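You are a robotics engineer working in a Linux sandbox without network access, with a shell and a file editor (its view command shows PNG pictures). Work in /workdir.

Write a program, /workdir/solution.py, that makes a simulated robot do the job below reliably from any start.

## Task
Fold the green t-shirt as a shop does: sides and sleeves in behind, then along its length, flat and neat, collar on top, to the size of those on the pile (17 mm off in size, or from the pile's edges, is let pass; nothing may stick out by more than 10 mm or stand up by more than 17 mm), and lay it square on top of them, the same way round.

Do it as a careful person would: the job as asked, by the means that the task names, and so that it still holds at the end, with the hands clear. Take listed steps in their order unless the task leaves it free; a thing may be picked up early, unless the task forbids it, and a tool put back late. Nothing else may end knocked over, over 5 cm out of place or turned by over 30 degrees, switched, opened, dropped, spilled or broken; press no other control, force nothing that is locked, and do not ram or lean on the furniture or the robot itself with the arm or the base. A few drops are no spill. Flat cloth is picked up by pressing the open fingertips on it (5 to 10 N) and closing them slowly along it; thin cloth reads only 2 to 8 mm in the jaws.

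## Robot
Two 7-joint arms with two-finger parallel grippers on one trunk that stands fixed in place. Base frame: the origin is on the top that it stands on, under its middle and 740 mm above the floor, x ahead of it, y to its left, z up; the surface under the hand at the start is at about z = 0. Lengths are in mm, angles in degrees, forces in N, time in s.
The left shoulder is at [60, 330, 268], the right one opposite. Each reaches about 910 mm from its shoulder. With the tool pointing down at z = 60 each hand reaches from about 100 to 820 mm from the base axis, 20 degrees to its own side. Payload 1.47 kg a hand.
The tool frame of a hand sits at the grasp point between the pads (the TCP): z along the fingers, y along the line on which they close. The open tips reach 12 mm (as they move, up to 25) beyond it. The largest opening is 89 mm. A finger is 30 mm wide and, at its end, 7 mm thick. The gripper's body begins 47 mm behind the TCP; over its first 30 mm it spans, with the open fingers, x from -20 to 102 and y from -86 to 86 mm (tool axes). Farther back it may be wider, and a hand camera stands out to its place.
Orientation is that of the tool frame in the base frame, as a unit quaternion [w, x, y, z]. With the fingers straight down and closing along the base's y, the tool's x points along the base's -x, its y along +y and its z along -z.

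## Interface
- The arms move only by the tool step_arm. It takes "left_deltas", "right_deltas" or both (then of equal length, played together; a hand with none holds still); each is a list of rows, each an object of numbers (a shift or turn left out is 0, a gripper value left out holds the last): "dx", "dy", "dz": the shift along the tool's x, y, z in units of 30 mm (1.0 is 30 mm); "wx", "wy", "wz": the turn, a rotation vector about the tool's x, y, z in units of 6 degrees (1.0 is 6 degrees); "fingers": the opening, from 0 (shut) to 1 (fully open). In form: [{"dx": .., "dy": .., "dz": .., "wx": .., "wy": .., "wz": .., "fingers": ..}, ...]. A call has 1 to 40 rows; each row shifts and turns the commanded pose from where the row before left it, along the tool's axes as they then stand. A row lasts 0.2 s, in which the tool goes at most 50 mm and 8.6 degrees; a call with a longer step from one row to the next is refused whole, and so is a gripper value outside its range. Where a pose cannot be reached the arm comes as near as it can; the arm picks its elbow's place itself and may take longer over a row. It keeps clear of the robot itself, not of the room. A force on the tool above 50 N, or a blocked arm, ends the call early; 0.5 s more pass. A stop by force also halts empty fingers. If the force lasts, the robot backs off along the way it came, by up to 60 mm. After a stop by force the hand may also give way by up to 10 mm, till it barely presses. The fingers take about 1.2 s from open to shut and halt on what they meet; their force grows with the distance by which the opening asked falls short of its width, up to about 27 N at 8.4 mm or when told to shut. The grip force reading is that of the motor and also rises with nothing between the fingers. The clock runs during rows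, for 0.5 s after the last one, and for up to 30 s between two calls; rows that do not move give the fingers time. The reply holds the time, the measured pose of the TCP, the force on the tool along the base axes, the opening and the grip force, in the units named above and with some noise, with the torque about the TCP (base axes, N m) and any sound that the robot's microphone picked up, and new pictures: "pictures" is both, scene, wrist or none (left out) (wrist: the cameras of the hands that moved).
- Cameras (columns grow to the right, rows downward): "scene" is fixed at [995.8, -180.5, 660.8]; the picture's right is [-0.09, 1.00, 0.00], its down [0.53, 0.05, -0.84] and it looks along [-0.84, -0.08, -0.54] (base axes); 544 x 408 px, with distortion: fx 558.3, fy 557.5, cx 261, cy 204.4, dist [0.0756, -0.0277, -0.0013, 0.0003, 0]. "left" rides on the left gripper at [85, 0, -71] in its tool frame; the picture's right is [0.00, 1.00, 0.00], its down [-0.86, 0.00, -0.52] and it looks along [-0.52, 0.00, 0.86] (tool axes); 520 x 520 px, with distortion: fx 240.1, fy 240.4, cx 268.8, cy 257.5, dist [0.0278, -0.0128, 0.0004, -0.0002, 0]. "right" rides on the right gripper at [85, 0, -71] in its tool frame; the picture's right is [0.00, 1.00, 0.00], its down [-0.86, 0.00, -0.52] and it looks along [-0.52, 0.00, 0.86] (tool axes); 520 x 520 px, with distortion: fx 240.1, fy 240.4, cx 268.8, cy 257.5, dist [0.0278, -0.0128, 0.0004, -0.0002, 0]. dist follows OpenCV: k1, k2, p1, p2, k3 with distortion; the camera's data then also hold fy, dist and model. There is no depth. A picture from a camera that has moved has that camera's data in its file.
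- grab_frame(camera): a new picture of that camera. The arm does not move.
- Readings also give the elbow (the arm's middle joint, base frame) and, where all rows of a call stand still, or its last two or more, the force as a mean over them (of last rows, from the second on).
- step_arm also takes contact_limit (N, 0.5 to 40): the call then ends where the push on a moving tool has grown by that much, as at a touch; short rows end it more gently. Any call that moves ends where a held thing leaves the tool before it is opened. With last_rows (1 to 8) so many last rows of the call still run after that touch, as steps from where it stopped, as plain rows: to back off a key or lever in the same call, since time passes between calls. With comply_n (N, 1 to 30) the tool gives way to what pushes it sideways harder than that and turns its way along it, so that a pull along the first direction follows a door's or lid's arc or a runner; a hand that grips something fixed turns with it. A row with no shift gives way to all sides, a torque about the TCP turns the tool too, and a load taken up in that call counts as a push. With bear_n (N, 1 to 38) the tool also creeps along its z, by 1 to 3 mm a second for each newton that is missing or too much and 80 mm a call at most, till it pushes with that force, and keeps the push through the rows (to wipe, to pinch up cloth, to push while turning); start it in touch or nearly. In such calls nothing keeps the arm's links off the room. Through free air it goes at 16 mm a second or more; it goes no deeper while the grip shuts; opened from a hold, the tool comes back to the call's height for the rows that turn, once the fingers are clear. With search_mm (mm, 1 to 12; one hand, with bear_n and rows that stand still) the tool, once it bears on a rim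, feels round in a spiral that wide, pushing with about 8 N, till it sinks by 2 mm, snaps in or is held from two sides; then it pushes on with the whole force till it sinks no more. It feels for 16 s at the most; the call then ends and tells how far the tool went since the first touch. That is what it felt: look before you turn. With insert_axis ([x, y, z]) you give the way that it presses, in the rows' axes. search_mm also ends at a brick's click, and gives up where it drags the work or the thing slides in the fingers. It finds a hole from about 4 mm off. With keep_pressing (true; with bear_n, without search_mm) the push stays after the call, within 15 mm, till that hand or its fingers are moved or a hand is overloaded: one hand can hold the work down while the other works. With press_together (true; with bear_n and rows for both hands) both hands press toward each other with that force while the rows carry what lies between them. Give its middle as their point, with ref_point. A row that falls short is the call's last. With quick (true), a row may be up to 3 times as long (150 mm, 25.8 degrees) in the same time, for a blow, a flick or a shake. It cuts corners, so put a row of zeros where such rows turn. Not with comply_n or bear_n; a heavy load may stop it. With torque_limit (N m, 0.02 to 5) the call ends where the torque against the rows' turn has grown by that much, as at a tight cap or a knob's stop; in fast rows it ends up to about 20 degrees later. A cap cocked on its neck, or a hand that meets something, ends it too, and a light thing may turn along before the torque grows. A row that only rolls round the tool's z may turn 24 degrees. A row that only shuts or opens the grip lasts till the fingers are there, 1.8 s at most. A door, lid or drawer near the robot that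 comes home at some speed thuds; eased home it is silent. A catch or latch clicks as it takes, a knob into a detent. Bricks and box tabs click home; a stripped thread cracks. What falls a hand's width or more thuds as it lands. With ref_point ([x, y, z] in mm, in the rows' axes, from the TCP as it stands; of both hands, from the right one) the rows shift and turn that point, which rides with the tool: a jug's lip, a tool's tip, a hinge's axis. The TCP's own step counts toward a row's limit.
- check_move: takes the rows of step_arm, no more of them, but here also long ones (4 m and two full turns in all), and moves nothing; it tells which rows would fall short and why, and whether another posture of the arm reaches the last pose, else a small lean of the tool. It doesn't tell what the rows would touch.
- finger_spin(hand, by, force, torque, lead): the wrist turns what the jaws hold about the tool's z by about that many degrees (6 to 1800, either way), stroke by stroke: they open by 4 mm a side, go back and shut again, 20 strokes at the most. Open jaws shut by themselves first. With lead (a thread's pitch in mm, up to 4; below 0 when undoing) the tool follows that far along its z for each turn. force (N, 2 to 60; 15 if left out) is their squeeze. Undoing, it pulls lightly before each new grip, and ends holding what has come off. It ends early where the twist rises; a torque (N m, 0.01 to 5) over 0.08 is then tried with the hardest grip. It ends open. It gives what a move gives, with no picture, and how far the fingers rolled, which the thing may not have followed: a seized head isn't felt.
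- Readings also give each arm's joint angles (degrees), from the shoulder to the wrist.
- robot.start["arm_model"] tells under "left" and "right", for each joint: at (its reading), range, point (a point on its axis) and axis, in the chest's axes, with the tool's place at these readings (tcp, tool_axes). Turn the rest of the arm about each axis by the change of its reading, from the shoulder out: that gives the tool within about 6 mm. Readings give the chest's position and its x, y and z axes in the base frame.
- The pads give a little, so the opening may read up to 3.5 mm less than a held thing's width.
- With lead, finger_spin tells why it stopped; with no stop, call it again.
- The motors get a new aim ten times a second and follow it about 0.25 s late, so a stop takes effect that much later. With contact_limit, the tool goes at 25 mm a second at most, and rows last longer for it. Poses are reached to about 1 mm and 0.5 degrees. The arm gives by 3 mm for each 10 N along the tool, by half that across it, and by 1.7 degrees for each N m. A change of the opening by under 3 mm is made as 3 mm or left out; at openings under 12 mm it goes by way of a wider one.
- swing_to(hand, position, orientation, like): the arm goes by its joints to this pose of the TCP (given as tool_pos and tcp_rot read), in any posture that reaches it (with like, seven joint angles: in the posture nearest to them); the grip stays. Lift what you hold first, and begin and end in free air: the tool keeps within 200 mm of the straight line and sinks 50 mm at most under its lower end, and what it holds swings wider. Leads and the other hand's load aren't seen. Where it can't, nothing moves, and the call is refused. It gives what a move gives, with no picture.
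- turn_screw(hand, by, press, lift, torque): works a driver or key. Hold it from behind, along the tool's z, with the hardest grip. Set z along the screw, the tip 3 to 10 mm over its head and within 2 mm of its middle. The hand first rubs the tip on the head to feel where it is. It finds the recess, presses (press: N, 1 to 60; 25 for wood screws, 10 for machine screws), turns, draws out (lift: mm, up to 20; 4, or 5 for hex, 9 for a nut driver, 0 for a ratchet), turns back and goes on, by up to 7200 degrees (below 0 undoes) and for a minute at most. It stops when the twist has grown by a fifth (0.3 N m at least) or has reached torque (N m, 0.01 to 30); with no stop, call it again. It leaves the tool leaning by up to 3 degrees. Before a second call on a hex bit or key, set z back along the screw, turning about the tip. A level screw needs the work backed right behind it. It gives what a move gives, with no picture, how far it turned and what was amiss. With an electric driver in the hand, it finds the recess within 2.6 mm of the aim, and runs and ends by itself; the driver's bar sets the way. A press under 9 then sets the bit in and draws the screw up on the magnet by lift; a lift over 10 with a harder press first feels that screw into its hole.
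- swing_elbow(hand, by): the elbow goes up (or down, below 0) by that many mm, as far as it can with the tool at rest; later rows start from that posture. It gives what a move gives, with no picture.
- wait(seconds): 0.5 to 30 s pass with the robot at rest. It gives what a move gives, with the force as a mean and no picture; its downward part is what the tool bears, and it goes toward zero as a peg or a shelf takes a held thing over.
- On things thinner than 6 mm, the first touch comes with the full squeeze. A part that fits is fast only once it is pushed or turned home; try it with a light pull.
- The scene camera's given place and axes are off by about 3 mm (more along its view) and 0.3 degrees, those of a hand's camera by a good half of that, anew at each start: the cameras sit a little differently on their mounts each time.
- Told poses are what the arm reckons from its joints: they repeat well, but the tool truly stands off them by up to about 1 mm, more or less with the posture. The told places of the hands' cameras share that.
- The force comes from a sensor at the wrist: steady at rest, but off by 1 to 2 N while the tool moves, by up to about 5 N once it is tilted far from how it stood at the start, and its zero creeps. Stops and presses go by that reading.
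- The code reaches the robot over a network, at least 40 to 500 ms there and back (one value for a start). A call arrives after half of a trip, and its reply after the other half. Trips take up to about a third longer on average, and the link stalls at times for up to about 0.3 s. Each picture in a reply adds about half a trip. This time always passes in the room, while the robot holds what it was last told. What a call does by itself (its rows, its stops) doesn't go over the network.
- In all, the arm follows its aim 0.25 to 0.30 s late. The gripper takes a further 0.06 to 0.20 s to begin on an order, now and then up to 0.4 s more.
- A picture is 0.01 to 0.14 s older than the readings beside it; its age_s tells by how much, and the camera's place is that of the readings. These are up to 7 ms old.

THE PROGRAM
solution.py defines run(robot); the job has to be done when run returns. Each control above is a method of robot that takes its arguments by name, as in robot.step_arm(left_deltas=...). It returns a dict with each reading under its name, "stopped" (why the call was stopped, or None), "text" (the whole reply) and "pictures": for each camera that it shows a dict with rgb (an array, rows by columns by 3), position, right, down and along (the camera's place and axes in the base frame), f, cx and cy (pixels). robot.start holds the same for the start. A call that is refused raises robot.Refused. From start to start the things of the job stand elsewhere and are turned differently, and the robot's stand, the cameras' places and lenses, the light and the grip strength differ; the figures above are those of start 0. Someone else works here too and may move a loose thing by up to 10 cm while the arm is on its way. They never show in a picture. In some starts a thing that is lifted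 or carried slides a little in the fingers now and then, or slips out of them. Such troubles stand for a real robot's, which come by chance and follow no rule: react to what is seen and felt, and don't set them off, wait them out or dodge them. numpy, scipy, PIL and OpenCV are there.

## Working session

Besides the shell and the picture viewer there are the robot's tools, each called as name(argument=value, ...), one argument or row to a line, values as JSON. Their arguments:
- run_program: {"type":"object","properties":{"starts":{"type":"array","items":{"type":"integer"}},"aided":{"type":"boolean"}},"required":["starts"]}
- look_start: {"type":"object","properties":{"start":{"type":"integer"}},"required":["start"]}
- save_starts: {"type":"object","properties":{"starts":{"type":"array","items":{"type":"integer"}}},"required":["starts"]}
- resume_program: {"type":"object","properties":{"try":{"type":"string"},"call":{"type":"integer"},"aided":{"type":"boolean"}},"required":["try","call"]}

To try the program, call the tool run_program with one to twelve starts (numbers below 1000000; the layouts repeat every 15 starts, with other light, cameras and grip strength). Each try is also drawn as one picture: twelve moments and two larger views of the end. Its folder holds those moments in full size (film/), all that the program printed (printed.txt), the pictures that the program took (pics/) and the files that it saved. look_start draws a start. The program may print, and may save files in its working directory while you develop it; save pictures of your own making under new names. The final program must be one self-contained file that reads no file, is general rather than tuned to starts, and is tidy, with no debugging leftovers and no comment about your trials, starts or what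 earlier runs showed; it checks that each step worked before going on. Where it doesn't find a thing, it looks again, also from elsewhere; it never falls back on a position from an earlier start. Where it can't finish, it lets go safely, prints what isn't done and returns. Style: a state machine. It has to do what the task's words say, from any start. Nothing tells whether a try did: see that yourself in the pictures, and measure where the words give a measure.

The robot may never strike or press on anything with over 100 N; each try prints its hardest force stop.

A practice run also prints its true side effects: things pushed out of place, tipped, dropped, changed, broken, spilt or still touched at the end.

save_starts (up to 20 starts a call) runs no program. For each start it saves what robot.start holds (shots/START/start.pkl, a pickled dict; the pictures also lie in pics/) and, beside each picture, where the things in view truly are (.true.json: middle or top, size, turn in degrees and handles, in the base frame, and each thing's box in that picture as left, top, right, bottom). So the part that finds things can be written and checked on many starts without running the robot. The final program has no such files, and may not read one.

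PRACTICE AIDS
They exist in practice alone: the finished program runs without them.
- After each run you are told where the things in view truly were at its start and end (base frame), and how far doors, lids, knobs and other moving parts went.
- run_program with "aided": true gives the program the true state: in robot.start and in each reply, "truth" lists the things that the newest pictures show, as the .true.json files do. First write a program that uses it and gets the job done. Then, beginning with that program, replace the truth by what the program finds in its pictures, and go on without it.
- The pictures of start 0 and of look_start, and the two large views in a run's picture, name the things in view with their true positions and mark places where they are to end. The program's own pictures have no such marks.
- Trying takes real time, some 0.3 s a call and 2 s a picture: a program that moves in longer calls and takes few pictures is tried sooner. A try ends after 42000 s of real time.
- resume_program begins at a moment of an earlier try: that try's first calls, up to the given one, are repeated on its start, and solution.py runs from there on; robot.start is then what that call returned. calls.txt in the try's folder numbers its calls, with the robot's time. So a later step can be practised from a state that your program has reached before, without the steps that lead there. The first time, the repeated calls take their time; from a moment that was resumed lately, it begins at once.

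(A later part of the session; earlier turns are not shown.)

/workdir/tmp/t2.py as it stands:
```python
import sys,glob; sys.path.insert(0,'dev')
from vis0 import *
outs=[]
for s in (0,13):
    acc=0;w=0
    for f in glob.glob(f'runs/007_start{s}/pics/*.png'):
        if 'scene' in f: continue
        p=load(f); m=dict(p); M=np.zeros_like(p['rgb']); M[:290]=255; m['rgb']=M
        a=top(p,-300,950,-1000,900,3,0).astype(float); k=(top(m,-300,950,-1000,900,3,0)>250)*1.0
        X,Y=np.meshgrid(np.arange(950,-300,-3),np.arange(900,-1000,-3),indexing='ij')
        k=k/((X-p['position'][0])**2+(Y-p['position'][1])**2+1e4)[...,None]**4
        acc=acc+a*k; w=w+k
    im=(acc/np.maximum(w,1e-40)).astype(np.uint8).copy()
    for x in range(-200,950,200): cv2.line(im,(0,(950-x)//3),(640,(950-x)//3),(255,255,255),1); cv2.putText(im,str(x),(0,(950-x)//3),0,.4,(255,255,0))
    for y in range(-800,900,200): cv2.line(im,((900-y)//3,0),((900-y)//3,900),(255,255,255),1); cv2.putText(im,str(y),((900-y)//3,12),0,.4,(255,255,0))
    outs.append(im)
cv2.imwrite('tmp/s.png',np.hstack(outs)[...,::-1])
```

View /workdir/tmp/a.png

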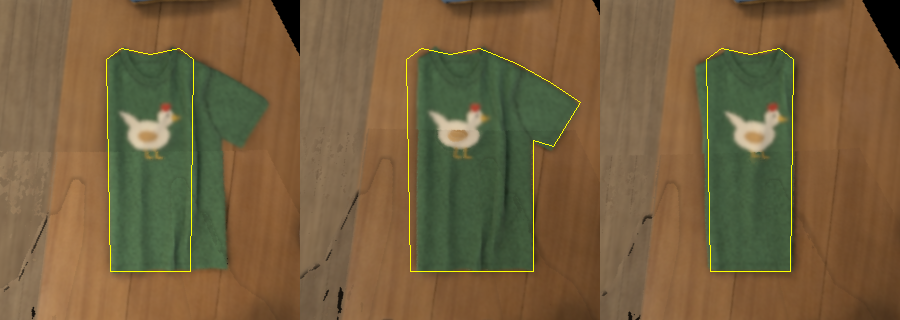

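```bash
cd /workdir && wc -l src/*.py && cat src/a_geometry.py src/e_job.py
```

```text
   88 src/a_geometry.py
  175 src/b_vision.py
  233 src/c_arms.py
  199 src/d_plan.py
  322 src/e_job.py
 1017 total
"""Fold the green t-shirt as a shop does and lay it square on the pile.

The shirt stays face up. Each side is pinched on its fold line, lifted till it hangs and laid down
so that it trails in behind; the lower half goes under in the same way. The folded shirt is slid in
line with the pile, drawn onto it by its fold and patted flat.

Lengths are in mm, angles in degrees. A point on the table is a complex number, x + iy.
"""
import contextlib
import re
from collections import Counter
from typing import NamedTuple

import cv2
import numpy as np
from scipy import ndimage, optimize, spatial
from scipy.spatial.transform import Rotation

# ---------------------------------------------------------------- geometry


def heading(angle):
    return np.exp(1j * np.radians(angle))


def bearing(vector):
    return np.degrees(np.angle(vector))


def wrap(angle):
    return (angle + 180) % 360 - 180


def excess(value):
    return np.maximum(value, 0)


class Place(NamedTuple):
    """A frame on the table. On a shirt, its real axis points to the collar."""
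    origin: complex
    angle: float

    def __call__(self, local):
        return self.origin + local * heading(self.angle)

    def local(self, point):
        return (point - self.origin) / heading(self.angle)

    def moved(self, shift, turn=0.0):
        return Place(self(shift), self.angle + turn)


def box(length, width):
    return np.array([-length + 1j * width, length + 1j * width, length - 1j * width, -length - 1j * width]) / 2


def shirt_outline(left, neck, right):
    return np.concatenate([left, [neck], np.conj(right[::-1])])


def rim(outline, spacing):
    """Evenly spaced points along a clockwise outline, and the outward direction at each."""
    points, normals = [], []
    for a, b in zip(outline, np.roll(outline, -1)):
        count = max(1, round(abs(b - a) / spacing))
        points.append(a + (b - a) * (np.arange(count) + 0.5) / count)
        normals.append(np.full(count, 1j * (b - a) / abs(b - a)))
    return np.concatenate(points), np.concatenate(normals)


# The open shirt has its origin in the middle of the hem, a folded one in its centre.
LENGTH, SPAN, NECK = 447, 520, 434
OPEN_SIDE = np.array([166j, 262 + 166j, 250 + 207j, 339 + 260j, 378 + 200j, 416 + 132j, LENGTH + 58j])
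TUCKED_SIDE = np.array([80j, 424 + 87j, LENGTH + 58j])
OPEN = shirt_outline(OPEN_SIDE, NECK, OPEN_SIDE)
ONE_SIDE_IN = {1: shirt_outline(TUCKED_SIDE, NECK, OPEN_SIDE), -1: shirt_outline(OPEN_SIDE, NECK, TUCKED_SIDE)}
STRIP = shirt_outline(TUCKED_SIDE, NECK, TUCKED_SIDE)
PACKET_SIDE = np.array([-113 + 86j, 92 + 91j, 113 + 56j])
NECK_IN_PACKET = 101
PACKET = shirt_outline(PACKET_SIDE, NECK_IN_PACKET, PACKET_SIDE)
COLLAR_END = np.array([70 + 91j, 95 + 88j, 99 + 66j, 113 + 54j, 100 + 40j, 97, 100 - 40j, 113 - 54j, 99 - 66j, 95 - 88j, 70 - 91j])
PACKET_THICKNESS = 21
PACKET_EDGE = 13    # height of a folded shirt's outline above what it lies on
PILE_SIDE = np.array([-108 + 81j, 87 + 90j, 108 + 50j])
PILE = shirt_outline(PILE_SIDE, 98, PILE_SIDE)
PILE_LENGTH, PILE_WIDTH, PILE_TOP = 229, 189, 2 * PACKET_THICKNESS
FOOTPRINT = box(PILE_LENGTH, PILE_WIDTH)

# ---------------------------------------------------------------- the job

MOST_VISITS = 8     # to any one state
TOLERANCE = 17      # in size, at the pile's edges and in height
NEARBY = np.array([0, 70, 70j, -70j])    # where to look for a thing that isn't where it was
SIDE_PATS = np.array([60 + 65j, 20 + 65j, -20 + 65j, -55 + 65j, -88 + 61j, -90 + 30j])
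PATS = np.concatenate([SIDE_PATS, [-90], SIDE_PATS[::-1].conj()])
PAT_FORCE = 12
SLIDE_FORCE = 9
DRAW_FORCE = 3
EDGE_STATIONS = np.array([80, 45, 10, -25])


class Job:
    """Each state is a method that does one step and returns the next state."""

    def __init__(self, robot):
        self.arms = Arms(robot)
        self.sighting = list(robot.start["pictures"].values())
        self.visits = Counter()
        self.shirt = self.pile = self.room = None
        self.doubted = None     # a place that the shirt seemed to have left
        self.side = 1           # the side that is tucked first
        self.hand = None        # the hand that takes the folded shirt to the pile
        self.length = PILE_LENGTH

    # ------------------------------------------------------------ looking

    def look_at(self, hand, point, z):
        """A view from straight above a point."""
        target = look_pose(hand, point, z, self.room)
        if abs(spot(self.arms.pose(OTHER[hand])) - spot(target)) < 320:
            self.arms.travel({OTHER[hand]: rest_pose(OTHER[hand])})
        self.arms.travel({hand: target}, FULL_OPENING)
        return View(self.arms.pictures([hand]), z)

    def look_along(self, ahead):
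        """A view of the whole shirt, from above both of its ends."""
        self.arms.travel({hand: eased(hand, untwisted(hand, pose(self.shirt(t + ahead + 30j * self.side), 280, self.shirt.angle)))
                          for hand, t in zip(hem_and_collar_hands(self.shirt), (55, 385))}, TUCK_OPENING)
        return View(self.arms.pictures(HANDS), 6)

    def seek(self, name, find, points, z, hand=None):
        """Look from above each point in turn till the thing is found, and then from right above it."""
        for point in points:
            for _ in range(2):
                view = self.look_at(hand or min(HANDS, key=lambda h: abs(point - BASE[h])), point, z)
                place = find(view)
                if place is None:
                    break
                if abs(place.origin - point) < 50:
                    return place, view
                point = place.origin
        raise Stuck(f"{name} is not to be seen")

    def see_pile(self, points):
        self.pile = self.seek("the pile", locate_pile, points, PILE_TOP - 6)[0]

    def see_packet(self, z):
        """Find and measure the folded shirt, which lies on the level z."""
        angles = self.shirt.angle + np.arange(-32, 33, 8)
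        place, view = self.seek("a neatly folded shirt", lambda view: locate(view.green, PACKET, angles, 0.4, 0.45),
                                self.shirt(NEARBY), z + PACKET_EDGE, self.hand)
        self.shirt, self.length, _ = measure(view.green, place)
        return view

    def still_there(self, hands, outline, z):
        """A doubt is settled once a new look from above has found the shirt in the same place."""
        if not self.doubted or abs(self.doubted(outline) - self.shirt(outline)).max() > 10:
            green = View(self.arms.pictures(hands), z).green
            now = refine(green, outline, self.shirt, stiffness=0.01)
            if abs(now(outline) - self.shirt(outline)).max() > 18 or agreement(green, outline, now, margin=20)[1] > 0.22:
                self.doubted = self.shirt
                return False
        self.doubted = None
        return True

    def collar_drift(self):
        """How far the trailing collar end lies to the side of the pile's middle line."""
        green = View(self.arms.pictures([self.hand]), 5).green
        collar = locate_collar(green, self.pile.moved(self.pile.local(spot(self.arms.pose(self.hand))).real + 45))
        return self.pile.local(collar(NECK_IN_PACKET)).imag if collar else 0.0

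    def highest_spot(self):
        """Where the shirt on the pile stands highest, and how high. The hand starts above it."""
        above = self.arms.pose(self.hand)
        across = 1j * heading(bearing(spot(above) - BASE[self.hand]))
        pictures = []
        for shift in (0, 55, -55):
            self.arms.go({self.hand: above + pose(shift * across, 0, 0)})
            pictures += self.arms.pictures([self.hand])
        local = np.arange(-125, 126)[:, None] + 1j * np.arange(-105, 106)
        heights = relief(pictures, self.shirt(local), np.arange(0, 60, 1.5) + PILE_TOP) - PILE_TOP
        return local.flat[heights.argmax()], heights.max()

    # ------------------------------------------------------------ handling

    def take(self, ways, opening, top, outline, least=BOTH_PLIES):
        """Pinch the shirt at the start of the ways and lift it a little. Tells whether that worked."""
        arms = self.arms
        arms.go({hand: [raised(way[0], 75)] for hand, way in ways.items()}, opening=opening)
        if not self.still_there(ways, outline, 0.6 * top):
            return False
        on_cloth = {hand: raised(way[0], top) for hand, way in ways.items()}
        arms.pinch(on_cloth, opening)
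        if arms.thinnest_hold(ways) > least:
            arms.go({hand: way[1] for hand, way in ways.items()}, step=20)
            if arms.thinnest_hold(ways) > BOTH_PLIES:
                return True
        arms.spread(on_cloth, opening)
        arms.rise(ways, 60)
        return False

    def tuck(self, side, goal, tuck, outline):
        arms, axis = self.arms, heading(self.shirt.angle)
        ways = {hand: np.array([eased(hand, p, axis) for p in way])
                for hand, way in tuck_ways(self.shirt, goal, side, tuck).items()}
        if self.take(ways, TUCK_OPENING, 8, outline):
            arms.go({hand: way[2:] for hand, way in ways.items()}, step=23, carrying=True)
            arms.fingers(HANDS, [22])
            arms.go({hand: way[-1] + pose(5j * side * axis, 37, 0) for hand, way in ways.items()}, step=35)
            self.shirt = goal

    def slide(self, places, top, opening, force, step):
        """Bear on the folded shirt with open fingers and slide them through these places."""
        arms, hand = self.arms, self.hand
        way = untwisted(hand, [pose(place.origin, top, place.angle) for place in places])
        way = np.array([eased(hand, p, heading(p[3])) for p in way])
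        arms.travel({hand: raised(way[0], 90)}, opening)
        arms.press({hand: way[0]}, opening, force)
        arms.go({hand: raised(way[1:], arms.pose(hand)[2] - top)}, step=step, turn=5, bear_n=force)
        arms.rise([hand], 50)

    def reach(self, point, z):
        """The pose of the shut fingers at this point of the pile, which the hand comes near. None if out of reach."""
        arms, hand = self.arms, self.hand
        p = eased(hand, untwisted(hand, pose(point, z, self.pile.angle)))
        if strain(hand, p) > 5 or abs(point - BASE[hand]) < 150:
            return None
        if arms.pose(hand)[2] > 150 or abs(p[3] - arms.pose(hand)[3]) > 90:
            arms.travel({hand: raised(p, 60)}, 0)
        return p

    def pat(self, points):
        for point in self.shirt(np.array(points)):
            p = self.reach(point, PILE_TOP + PACKET_THICKNESS)
            if p is not None:
                self.arms.press({self.hand: p}, 0, PAT_FORCE)
                self.arms.rise([self.hand], 35)

    def push_in(self, side, station, overhang):
        """Push an edge that overhangs the pile in from the side."""
        inside, outside = (self.reach(self.pile(station + 1j * side * (PILE_WIDTH / 2 + beyond)), PILE_TOP + 2)
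                           for beyond in (-3, overhang + 20))
        if inside is not None and outside is not None:
            inside[3] = outside[3]
            self.arms.go({self.hand: [raised(outside, 50), outside]}, step=25)
            self.arms.go({self.hand: inside}, step=6)
            self.arms.go({self.hand: [outside, raised(outside, 50)]}, step=20)

    def let_go(self):
        """Lower whatever is held, open the hands and take them clear."""
        arms = self.arms
        low = [hand for hand in HANDS if arms.pose(hand)[2] < 200]
        for hand in low:
            with contextlib.suppress(Stuck, arms.robot.Refused):
                if arms.thinnest_hold([hand]) > EMPTY:
                    arms.rise([hand], min(0, PILE_TOP + 25 - arms.pose(hand)[2]), step=20)
        if low:
            with contextlib.suppress(Stuck, arms.robot.Refused):
                arms.fingers(low, [TUCK_OPENING] * 3)
                arms.rise(low, 100)

    # ------------------------------------------------------------ states

    def find_shirt(self):
        self.arms.lift_elbows(HANDS)
        for point in (None, 350 + 0j, 350 + 350j, 350 - 350j):
            view = View(self.sighting, 3) if point is None else self.look_at("left" if point.imag > 0 else "right", point, 3)
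            self.shirt = locate(view.green, OPEN, range(0, 360, 8), 0.35, 0.3)
            if self.shirt:
                self.side = far_side(self.shirt)
                return self.find_pile
        raise Stuck("the green shirt is not to be seen")

    def find_pile(self):
        glimpse = locate(View(self.sighting, PILE_TOP - 6).blue, PILE, range(0, 360, 12), 0.4, 0.2)
        around = self.shirt(LENGTH / 2 + 455 * heading(np.array([0, 25, -25, 180])))
        self.see_pile([point for point in ([glimpse.origin] if glimpse else []) + list(around) if point.real > 0])
        return self.inspect

    def inspect(self):
        """See how far the folding has got. The second look allows for pleats."""
        angles = self.shirt.angle + np.arange(-40, 41, 8)
        shapes = (OPEN, self.tuck_first_side), (ONE_SIDE_IN[self.side], self.tuck_second_side), (STRIP, self.halve)
        for ahead, margin in ((0, 12), (40, 32)):
            green = self.look_along(ahead).green
            for outline, state in shapes:
                place = locate(green, outline, angles, 0.5, 0.18, margin)
                if place:
                    self.shirt = place
                    return state
        raise Stuck("the shirt lies in no shape that can be folded on")

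    def tuck_first_side(self):
        self.room = Room(self.shirt, self.pile)
        self.tuck(self.side, work_place(self.shirt, self.side, self.room), FIRST_TUCK, OPEN)
        return self.inspect

    def tuck_second_side(self):
        self.tuck(-self.side, strip_after(self.shirt, self.side), SECOND_TUCK, ONE_SIDE_IN[self.side])
        return self.inspect

    def halve(self):
        arms, strip, axis = self.arms, self.shirt, heading(self.shirt.angle)
        ways = {hand: np.array([eased(hand, p, axis) for p in way]) for hand, way in halve_ways(strip, self.room).items()}
        apart = {hand: ways[hand][0] + pose(t * axis, 170, 0) for hand, t in zip(hem_and_collar_hands(strip), (-110, 110))}
        arms.go(apart, opening=HALVE_OPENING)
        arms.lift_elbows(HANDS)
        if not self.take(ways, HALVE_OPENING, 16, STRIP):
            arms.go(apart)
            return self.inspect
        arms.go({hand: way[2:] for hand, way in ways.items()}, step=20, carrying=True)
        arms.fingers(HANDS, [40])
        arms.go({hand: [way[-1] + pose(13 * axis, 55, 0), apart[hand]] for hand, way in ways.items()}, step=35)
        arms.travel({hand: rest_pose(hand) for hand in HANDS})
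        self.shirt = packet_after(strip)
        self.hand = carrier(self.shirt, self.pile, self.room)
        return self.stage

    def stage(self):
        """Bring the folded shirt in line with the pile, on its collar side."""
        self.see_pile(self.pile(NEARBY))
        self.room.pile, stage = self.pile, stage_for(self.pile)
        self.see_packet(0)
        for _ in range(3):
            offset = stage.local(self.shirt.origin)
            if -12 < offset.real < 40 and abs(offset.imag) < 15 and abs(wrap(self.shirt.angle - stage.angle)) < 6:
                return self.lay
            self.slide(slide_places(self.shirt, stage, self.room), 12, 80, SLIDE_FORCE, step=22)
            self.shirt = stage
            self.see_packet(0)
        return self.stage

    def lay(self):
        arms, hand = self.arms, self.hand
        opening, least = (LAY_OPENING, ALL_PLIES) if self.visits[self.lay] == 1 else (DEEP_OPENING, BOTH_PLIES)
        way = lay_way(hand, self.shirt, self.length, self.pile, opening)
        arms.travel({hand: raised(way[0], 130)}, opening)
        if not self.take({hand: way}, opening, 22, PACKET, least):
            return self.stage
        arms.go({hand: way[2:4]}, step=15, turn=5, carrying=True)
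        way = lay_way(hand, self.shirt, self.length, self.pile, opening, -STEER_GAIN * self.collar_drift())
        arms.go({hand: way[4:-1]}, step=15, turn=5, carrying=True)
        arms.go({hand: way[-1]}, step=5, opening=opening)
        arms.rise([hand], 60)
        self.shirt = self.pile
        return self.square

    def square(self):
        """Draw the collar end across if it has come to lie to one side."""
        green = self.see_packet(PILE_TOP).green
        over = {side: overhangs(green, self.pile, side, EDGE_STATIONS[:2]).max() for side in (1, -1)}
        short = min(over, key=over.get)
        miss = min(-over[short], (over[-short] - over[short]) / 2)
        if miss < 6 or self.visits[self.square] > 1:
            return self.flatten
        places = [self.shirt.moved(55 + 1j * short * across, 90) for across in (45, 45 + SLIDE_LAG + min(miss - 2, 13))]
        self.slide(places, PILE_TOP + PACKET_THICKNESS, 50, DRAW_FORCE, step=4)
        return self.square

    def flatten(self):
        self.pat(PATS)
        return self.trim

    def trim(self):
        green = self.see_packet(PILE_TOP).green
        over = {side: excess(overhangs(green, self.pile, side, EDGE_STATIONS)) for side in (1, -1)}
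        for side in over:
            for station, overhang, opposite in zip(EDGE_STATIONS, over[side], over[-side]):
                if overhang > 3 and overhang + opposite > 8:
                    self.push_in(side, station, overhang)
        return self.check

    def check(self):
        """Measure the result, and pat down what still stands up."""
        place, length, width = measure(self.see_packet(PILE_TOP).green, self.pile)
        local, height = self.highest_spot()
        if height > PACKET_THICKNESS + TOLERANCE - 8 and self.visits[self.check] < 4:
            inside = np.clip(local.real, -90, 80) + 1j * np.clip(local.imag, -68, 68)
            self.pat(inside + np.array([0, 15, -15]))
            return self.trim
        edges = self.pile.local(place(box(length, width))) - FOOTPRINT
        misses = {"is off in size": max(abs(length - PILE_LENGTH), abs(width - PILE_WIDTH)),
                  "is off the pile's edges": max(abs(edges.real).max(), abs(edges.imag).max()),
                  "stands up": height - PACKET_THICKNESS}
        faults = [f"{fault} by {miss:.0f} mm" for fault, miss in misses.items() if miss > TOLERANCE]
        if faults:
            raise Stuck("the shirt " + " and ".join(faults))
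        return None

    def recover(self):
        """The cloth has slipped from a hand: go on from whatever it lies like now."""
        self.let_go()
        return self.stage if self.hand else self.inspect


def run(robot):
    job = Job(robot)
    state = job.find_shirt
    while state:
        job.visits[state] += 1
        try:
            if job.visits[state] > MOST_VISITS:
                raise Stuck("it has been tried too often")
            state = state()
        except Dropped:
            state = job.recover
        except (Stuck, robot.Refused) as reason:
            print(f"Not done: the shirt isn't folded and square on the pile. Stopped at '{state.__name__}': {reason}")
            job.let_go()
            return
```

```bash
cd /workdir && cat src/c_arms.py && cat dev/build.py dev/t2.py
```

```text
# ---------------------------------------------------------------- moving

HANDS = ("left", "right")
OTHER = {"left": "right", "right": "left"}
BASE = {"left": 60 + 330j, "right": 60 - 330j}
MAST = 0j
SHOULDER_HEIGHT = 268
TIP = 24.5              # from the TCP to the ends of the nearly shut fingers
WRIST = 271.5           # from the fingertips back to the wrist ...
WRIST_OFFSET = 76       # ... which lies this far off the tool's axis
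UPPER_ARM, FOREARM = 298, 350
FULL_OPENING = 89
EMPTY = 1.5             # shut fingers that read less hold nothing


class Stuck(Exception):
    """The job can't go on."""


class Dropped(Exception):
    """The cloth has left the fingers."""


def pose(point, z, yaw, lean=0j):
    """A hand's pose: its fingertips, the way that its camera stands out, and the fingers' lean."""
    return np.array([point.real, point.imag, z, yaw, lean.real, lean.imag])


def spot(poses):
    return poses[..., 0] + 1j * poses[..., 1]


def raised(poses, by):
    return poses + np.array([0, 0, by, 0, 0, 0])


def tilt(lean):
    return Rotation.from_rotvec([lean.imag, -lean.real, 0], degrees=True).as_matrix()


def tool_frame(p):
    x = heading(p[3])
    axes = tilt(complex(*p[4:])) @ np.array([[x.real, x.imag, 0], [x.imag, -x.real, 0], [0, 0, -1]])
    return p[:3] - TIP * axes[:, 2], axes


def finger_direction(poses):
    """Its level part and its upward part."""
    lean = np.radians(poses[..., 4]) + 1j * np.radians(poses[..., 5])
    return lean * np.sinc(abs(lean) / np.pi), -np.cos(abs(lean))


def wrist_spot(poses):
    return spot(poses) - WRIST * finger_direction(poses)[0]


def forearm(hand, poses):
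    """Points from the raised elbow to the wrist: their spots, and their heights."""
    out = wrist_spot(poses) - BASE[hand]
    wrist = abs(out) + 1j * (poses[..., 2] - WRIST * finger_direction(poses)[1] - SHOULDER_HEIGHT)
    reach = wrist - WRIST_OFFSET
    spread = np.arccos(np.clip((UPPER_ARM ** 2 + abs(reach) ** 2 - FOREARM ** 2) / (2 * UPPER_ARM * abs(reach)), -1, 1))
    points = np.append(np.linspace(UPPER_ARM * np.exp(1j * (np.angle(reach) + spread)), reach, 7), [wrist], axis=0)
    return BASE[hand] + heading(bearing(out)) * points.real, SHOULDER_HEIGHT + points.imag


def clearance(ways):
    """The distance between the middles of the two forearms."""
    (left, left_z), (right, right_z) = (forearm(hand, ways[hand]) for hand in HANDS)
    return np.hypot(abs(left[:, None] - right), left_z[:, None] - right_z).min()


def twist(hand, poses):
    """About how far the last joint is turned."""
    return poses[..., 3] - bearing(wrist_spot(poses) - BASE[hand])


def strain(hand, poses):
    """How far poses lie outside easy reach, or too near the mast or the other arm's base."""
    level, up = finger_direction(poses)
    tip, wrist = spot(poses), wrist_spot(poses)
    out, height = wrist - BASE[hand], poses[..., 2] - WRIST * up - SHOULDER_HEIGHT
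    along = (out * level.conj()).real + height * up
    span = np.hypot(along, np.sqrt(abs(out) ** 2 + height ** 2 - along ** 2) - WRIST_OFFSET)
    total = excess(span - 620) + excess(175 - span) + excess(195 - abs(out))
    for post, distance in ((BASE[OTHER[hand]], 210), (MAST, 165)):
        total = total + excess(distance - np.minimum(abs(tip - post), abs(wrist - post)))
    return total


def eased(hand, p, direction=None):
    """The pose, leant in this direction (else along the arm) no more than its reach calls for."""
    direction = heading(bearing(spot(p) - BASE[hand])) if direction is None else direction
    leans = np.arange(-26, 27)
    options = p + np.outer(leans, [0, 0, 0, 0, direction.real, direction.imag])
    return options[np.argmin(strain(hand, options) + abs(leans))]


def untwisted(hand, way, step=180):
    """The way with its yaws turned by the multiple of step that suits the last joint best."""
    way = np.array(way)
    turn = twist(hand, way)
    way[..., 3] -= step * round((turn.max() + turn.min()) / 2 / step)
    return way


def elbow_may_stray(hand, path):
    return abs(wrist_spot(path) - BASE[hand]).min() < 215 or np.ptp(path[:, 3]) > 70


def resampled(ways, step, turn):
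    """The hands' ways cut, in time with each other, into rows of at most this shift and turn."""
    cost = 1e-6
    for way in ways.values():
        shift = np.linalg.norm(np.diff([tool_frame(p)[0] for p in way], axis=0), axis=1)
        cost = np.maximum(cost, np.maximum(shift / step, np.linalg.norm(np.diff(way[:, 3:], axis=0), axis=1) / turn))
    marks = np.concatenate([[0], np.cumsum(cost)])
    rows = np.linspace(0, marks[-1], int(np.ceil(marks[-1])) + 1)[1:]
    return {hand: np.column_stack([np.interp(rows, marks, column) for column in way.T]) for hand, way in ways.items()}


class Arms:
    """Moves the hands by poses, and keeps the newest readings."""

    def __init__(self, robot):
        self.robot = robot
        self.readings = dict(robot.start)

    def call(self, control, **arguments):
        reply = getattr(self.robot, control)(**arguments)
        self.readings.update(reply)
        return reply

    def tool(self, hand):
        w, x, y, z = self.readings[hand + "_tcp_rot"]
        return np.array(self.readings[hand + "_tool_pos"], float), Rotation.from_quat([x, y, z, w]).as_matrix()

    def pose(self, hand):
        position, axes = self.tool(hand)
        x, y, z = axes[:, 2]
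        lean = heading(bearing(complex(x, y))) * np.degrees(np.arccos(min(-z, 1)))
        tip = position + TIP * axes[:, 2]
        p = pose(complex(*tip[:2]), tip[2], bearing(complex(*(tilt(lean).T @ axes[:, 0])[:2])), lean)
        last_joint = self.readings[hand + "_joint angles"][6] * (1 if hand == "left" else -1)
        p[3] += 360 * round((last_joint - twist(hand, p)) / 360)
        return p

    def elbow_astray(self, hand):
        arm = Place(BASE[hand], bearing(wrist_spot(self.pose(hand)) - BASE[hand]))
        return abs(arm.local(complex(*self.readings[hand + "_elbow"][:2])).imag) > 55

    def thinnest_hold(self, hands):
        return min(self.readings[hand + "_finger_gap"] for hand in hands)

    def rows(self, hand, path, opening):
        position, axes = self.tool(hand)
        for p in path:
            next_position, next_axes = tool_frame(p)
            shift = axes.T @ (next_position - position) / 30
            turn = Rotation.from_matrix(axes.T @ next_axes).as_rotvec(degrees=True) / 6
            row = dict(zip(("dx", "dy", "dz", "wx", "wy", "wz"), map(float, (*shift, *turn))))
            yield row if opening is None else {**row, "fingers": opening / FULL_OPENING}
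            position, axes = next_position, next_axes

    def go(self, ways, step=40, turn=8, opening=None, carrying=False, **options):
        """Take each hand along its way. A call that ends early is taken up where it ended."""
        paths = resampled({hand: np.vstack([self.pose(hand), way]) for hand, way in ways.items()}, step, turn)
        total, done, hitches = len(next(iter(paths.values()))), 0, 0
        batch = 6 if any(elbow_may_stray(hand, path) for hand, path in paths.items()) else 40
        while done < total:
            self.lift_elbows(filter(self.elbow_astray, ways))
            end = min(done + batch, total)
            rows = {hand + "_deltas": list(self.rows(hand, path[done:end], opening)) for hand, path in paths.items()}
            reply = self.call("step_arm", **rows, **options)
            if carrying and self.thinnest_hold(ways) < EMPTY:
                raise Dropped
            errors = np.array([self.pose(hand) - path[end - 1] for hand, path in paths.items()])
            if not reply["stopped"] and abs(spot(errors)).max() < 12 and abs(errors[:, 3:]).max() < 6:
                done = end
                continue
            hitches += 1
            if hitches > 3 or (reply["stopped"] and "left the tool" not in reply["stopped"]):
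                raise Stuck(reply["stopped"] or "a hand can't get to where it is needed")
            if not reply["stopped"]:
                self.lift_elbows(ways)
            row = re.search(r"row (\d+)", reply["stopped"] or reply["text"])
            done = min(done + int(row[1]), end) - 1 if row else end - 1

    def travel(self, targets, opening=None):
        """Go through free air, round each arm's own base and at the greater of the two heights."""
        ways = {}
        for hand, target in targets.items():
            start = self.pose(hand)
            share = np.linspace(0, 1, 9)
            way = start + np.outer(share, target - start)
            first, last = spot(start) - BASE[hand], spot(target) - BASE[hand]
            arc = BASE[hand] + first * (last / first) ** share
            way[:, 0], way[:, 1] = arc.real, arc.imag
            way[:, 2] = start[2] + (target[2] - start[2]) * (np.sqrt(share) if target[2] > start[2] else share ** 2)
            ways[hand] = np.array([eased(hand, p) for p in way[1:-1]] + [target])
        self.go(ways, step=45, opening=opening)
        self.lift_elbows(targets)

    def lift_elbows(self, hands):
        for hand in hands:
            self.call("swing_elbow", hand=hand, by=100)

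    def rise(self, hands, by, **options):
        self.go({hand: raised(self.pose(hand), by) for hand in hands}, **options)

    def fingers(self, hands, openings, **options):
        rows = [{"fingers": float(opening / FULL_OPENING)} for opening in openings]
        self.call("step_arm", **{hand + "_deltas": rows for hand in hands}, **options)

    def press(self, poses, opening, force):
        """Come down on cloth whose top is about at these poses, and bear on it."""
        self.go({hand: [raised(p, 35), p] for hand, p in poses.items()}, step=30, opening=opening)
        self.fingers(poses, [opening] * 6, bear_n=force)

    def pinch(self, poses, opening):
        """Gather the cloth between the fingers."""
        self.press(poses, opening, PINCH_FORCE)
        self.fingers(poses, [*np.arange(opening - 9, 9, -9), 0, 0], bear_n=PINCH_FORCE)

    def spread(self, poses, opening):
        """Undo a pinch, so that it leaves no pleat."""
        self.go(poses, step=20)
        self.fingers(poses, [0] * 6 + [*np.arange(9, opening, 9), opening, opening], bear_n=PINCH_FORCE)

    def pictures(self, hands):
        return [self.call("grab_frame", camera=hand)["pictures"][hand] for hand in hands]


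import sys,glob,pickle,os
# build.py [final | variants.py] [starts...]
s=''.join(open(f).read() for f in sorted(glob.glob('src/?_*.py')))
a=sys.argv[1:]
if a[:1]!=['final']:
    s+=open('dev/debug.py').read()
    if a and a[0].endswith('.py'): s+=open(a.pop(0)).read()
    s+='\n_KEYS = '+repr({tuple(pickle.load(open(f'shots/{n}/start.pkl','rb'))['left_tool_pos']):i for i,n in enumerate(a)})+'\n'
open('solution.py','w').write(s); compile(s,'solution.py','exec')
"""t2.py TRY 'dict(variant)': resume right after the second pinch"""
import sys,re,glob
tr=sys.argv[1]; extra=sys.argv[2] if len(sys.argv)>2 else '{}'
def P(l): m=re.search(r'\((-?\d+),(-?\d+)\)@(-?[\d.]+)',l); return (complex(int(m[1]),int(m[2])),float(m[3]))
L=open(f'runs/{tr}/log.txt').read().split('\n')
half=P([l for l in L if 'FIT half ok' in l][0]); op=P([l for l in L if 'FIT open ok' in l][0])
s=''.join(open(f).read() for f in sorted(glob.glob('src/?_*.py')))+open('dev/debug.py').read()
s+=f'''
FILM = SPREAD = False; REPINCH = False
def run(robot):
    globals().update({extra})
    robot.start.setdefault("pictures", {{}})
    job = Job(robot); _D["job"] = job; job.shirt = Place(*{half!r}); job.side = far_side(Place(*{op!r})); side = -job.side
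    arms, axis = job.arms, heading(job.shirt.angle); goal = strip_after(job.shirt, job.side)
    if REPINCH:
        job.tuck_second_side(); job.inspect(); return
    ways = tuck_ways(job.shirt, goal, side, SECOND_TUCK)
    print([(_c(job.shirt.local(spot(arms.pose(h)))), arms.pose(h)[2:].round(1)) for h in HANDS], arms.readings["clock"])
    arms.go({{h: w[1] for h, w in ways.items()}}, step=20, carrying=True)
    print(arms.readings["clock"], arms.readings["text"].replace("\\n", " | "))
    if SPREAD:
        arms.spread({{h: raised(w[0], 8) for h, w in ways.items()}}, SPREAD); print([(arms.pose(h)[2], arms.readings[h + "_ft_force"]) for h in HANDS])
        arms.rise(HANDS, 60); job.inspect(); job.tuck_second_side(); job.inspect(); return
    if FILM:
        ims = []
        for k in range(2, len(ways["left"])):
            arms.go({{h: w[k] for h, w in ways.items()}}, step=23, carrying=True, pictures="both")
            pics = arms.readings["pictures"]; print(k, [arms.readings[h + "_finger_gap"] for h in HANDS], _truth(job.shirt))
            ims.append(np.vstack([cv2.resize(pics[c]["rgb"], (400, 300 if c == "scene" else 400)) for c in ("scene", "right")])[..., ::-1])
        cv2.imwrite("swing.png", np.vstack([np.hstack(ims[:4]), np.hstack(ims[4:8])]))
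    else:
        arms.go({{h: w[2:] for h, w in ways.items()}}, step=23, carrying=True)
    arms.fingers(HANDS, [22])
    arms.go({{h: w[-1] + pose(5j * side * axis, 37, 0) for h, w in ways.items()}}, step=35)
    job.shirt = goal; job.inspect()
'''
open('solution.py','w').write(s); compile(s,'s','exec'); print('ok')
```

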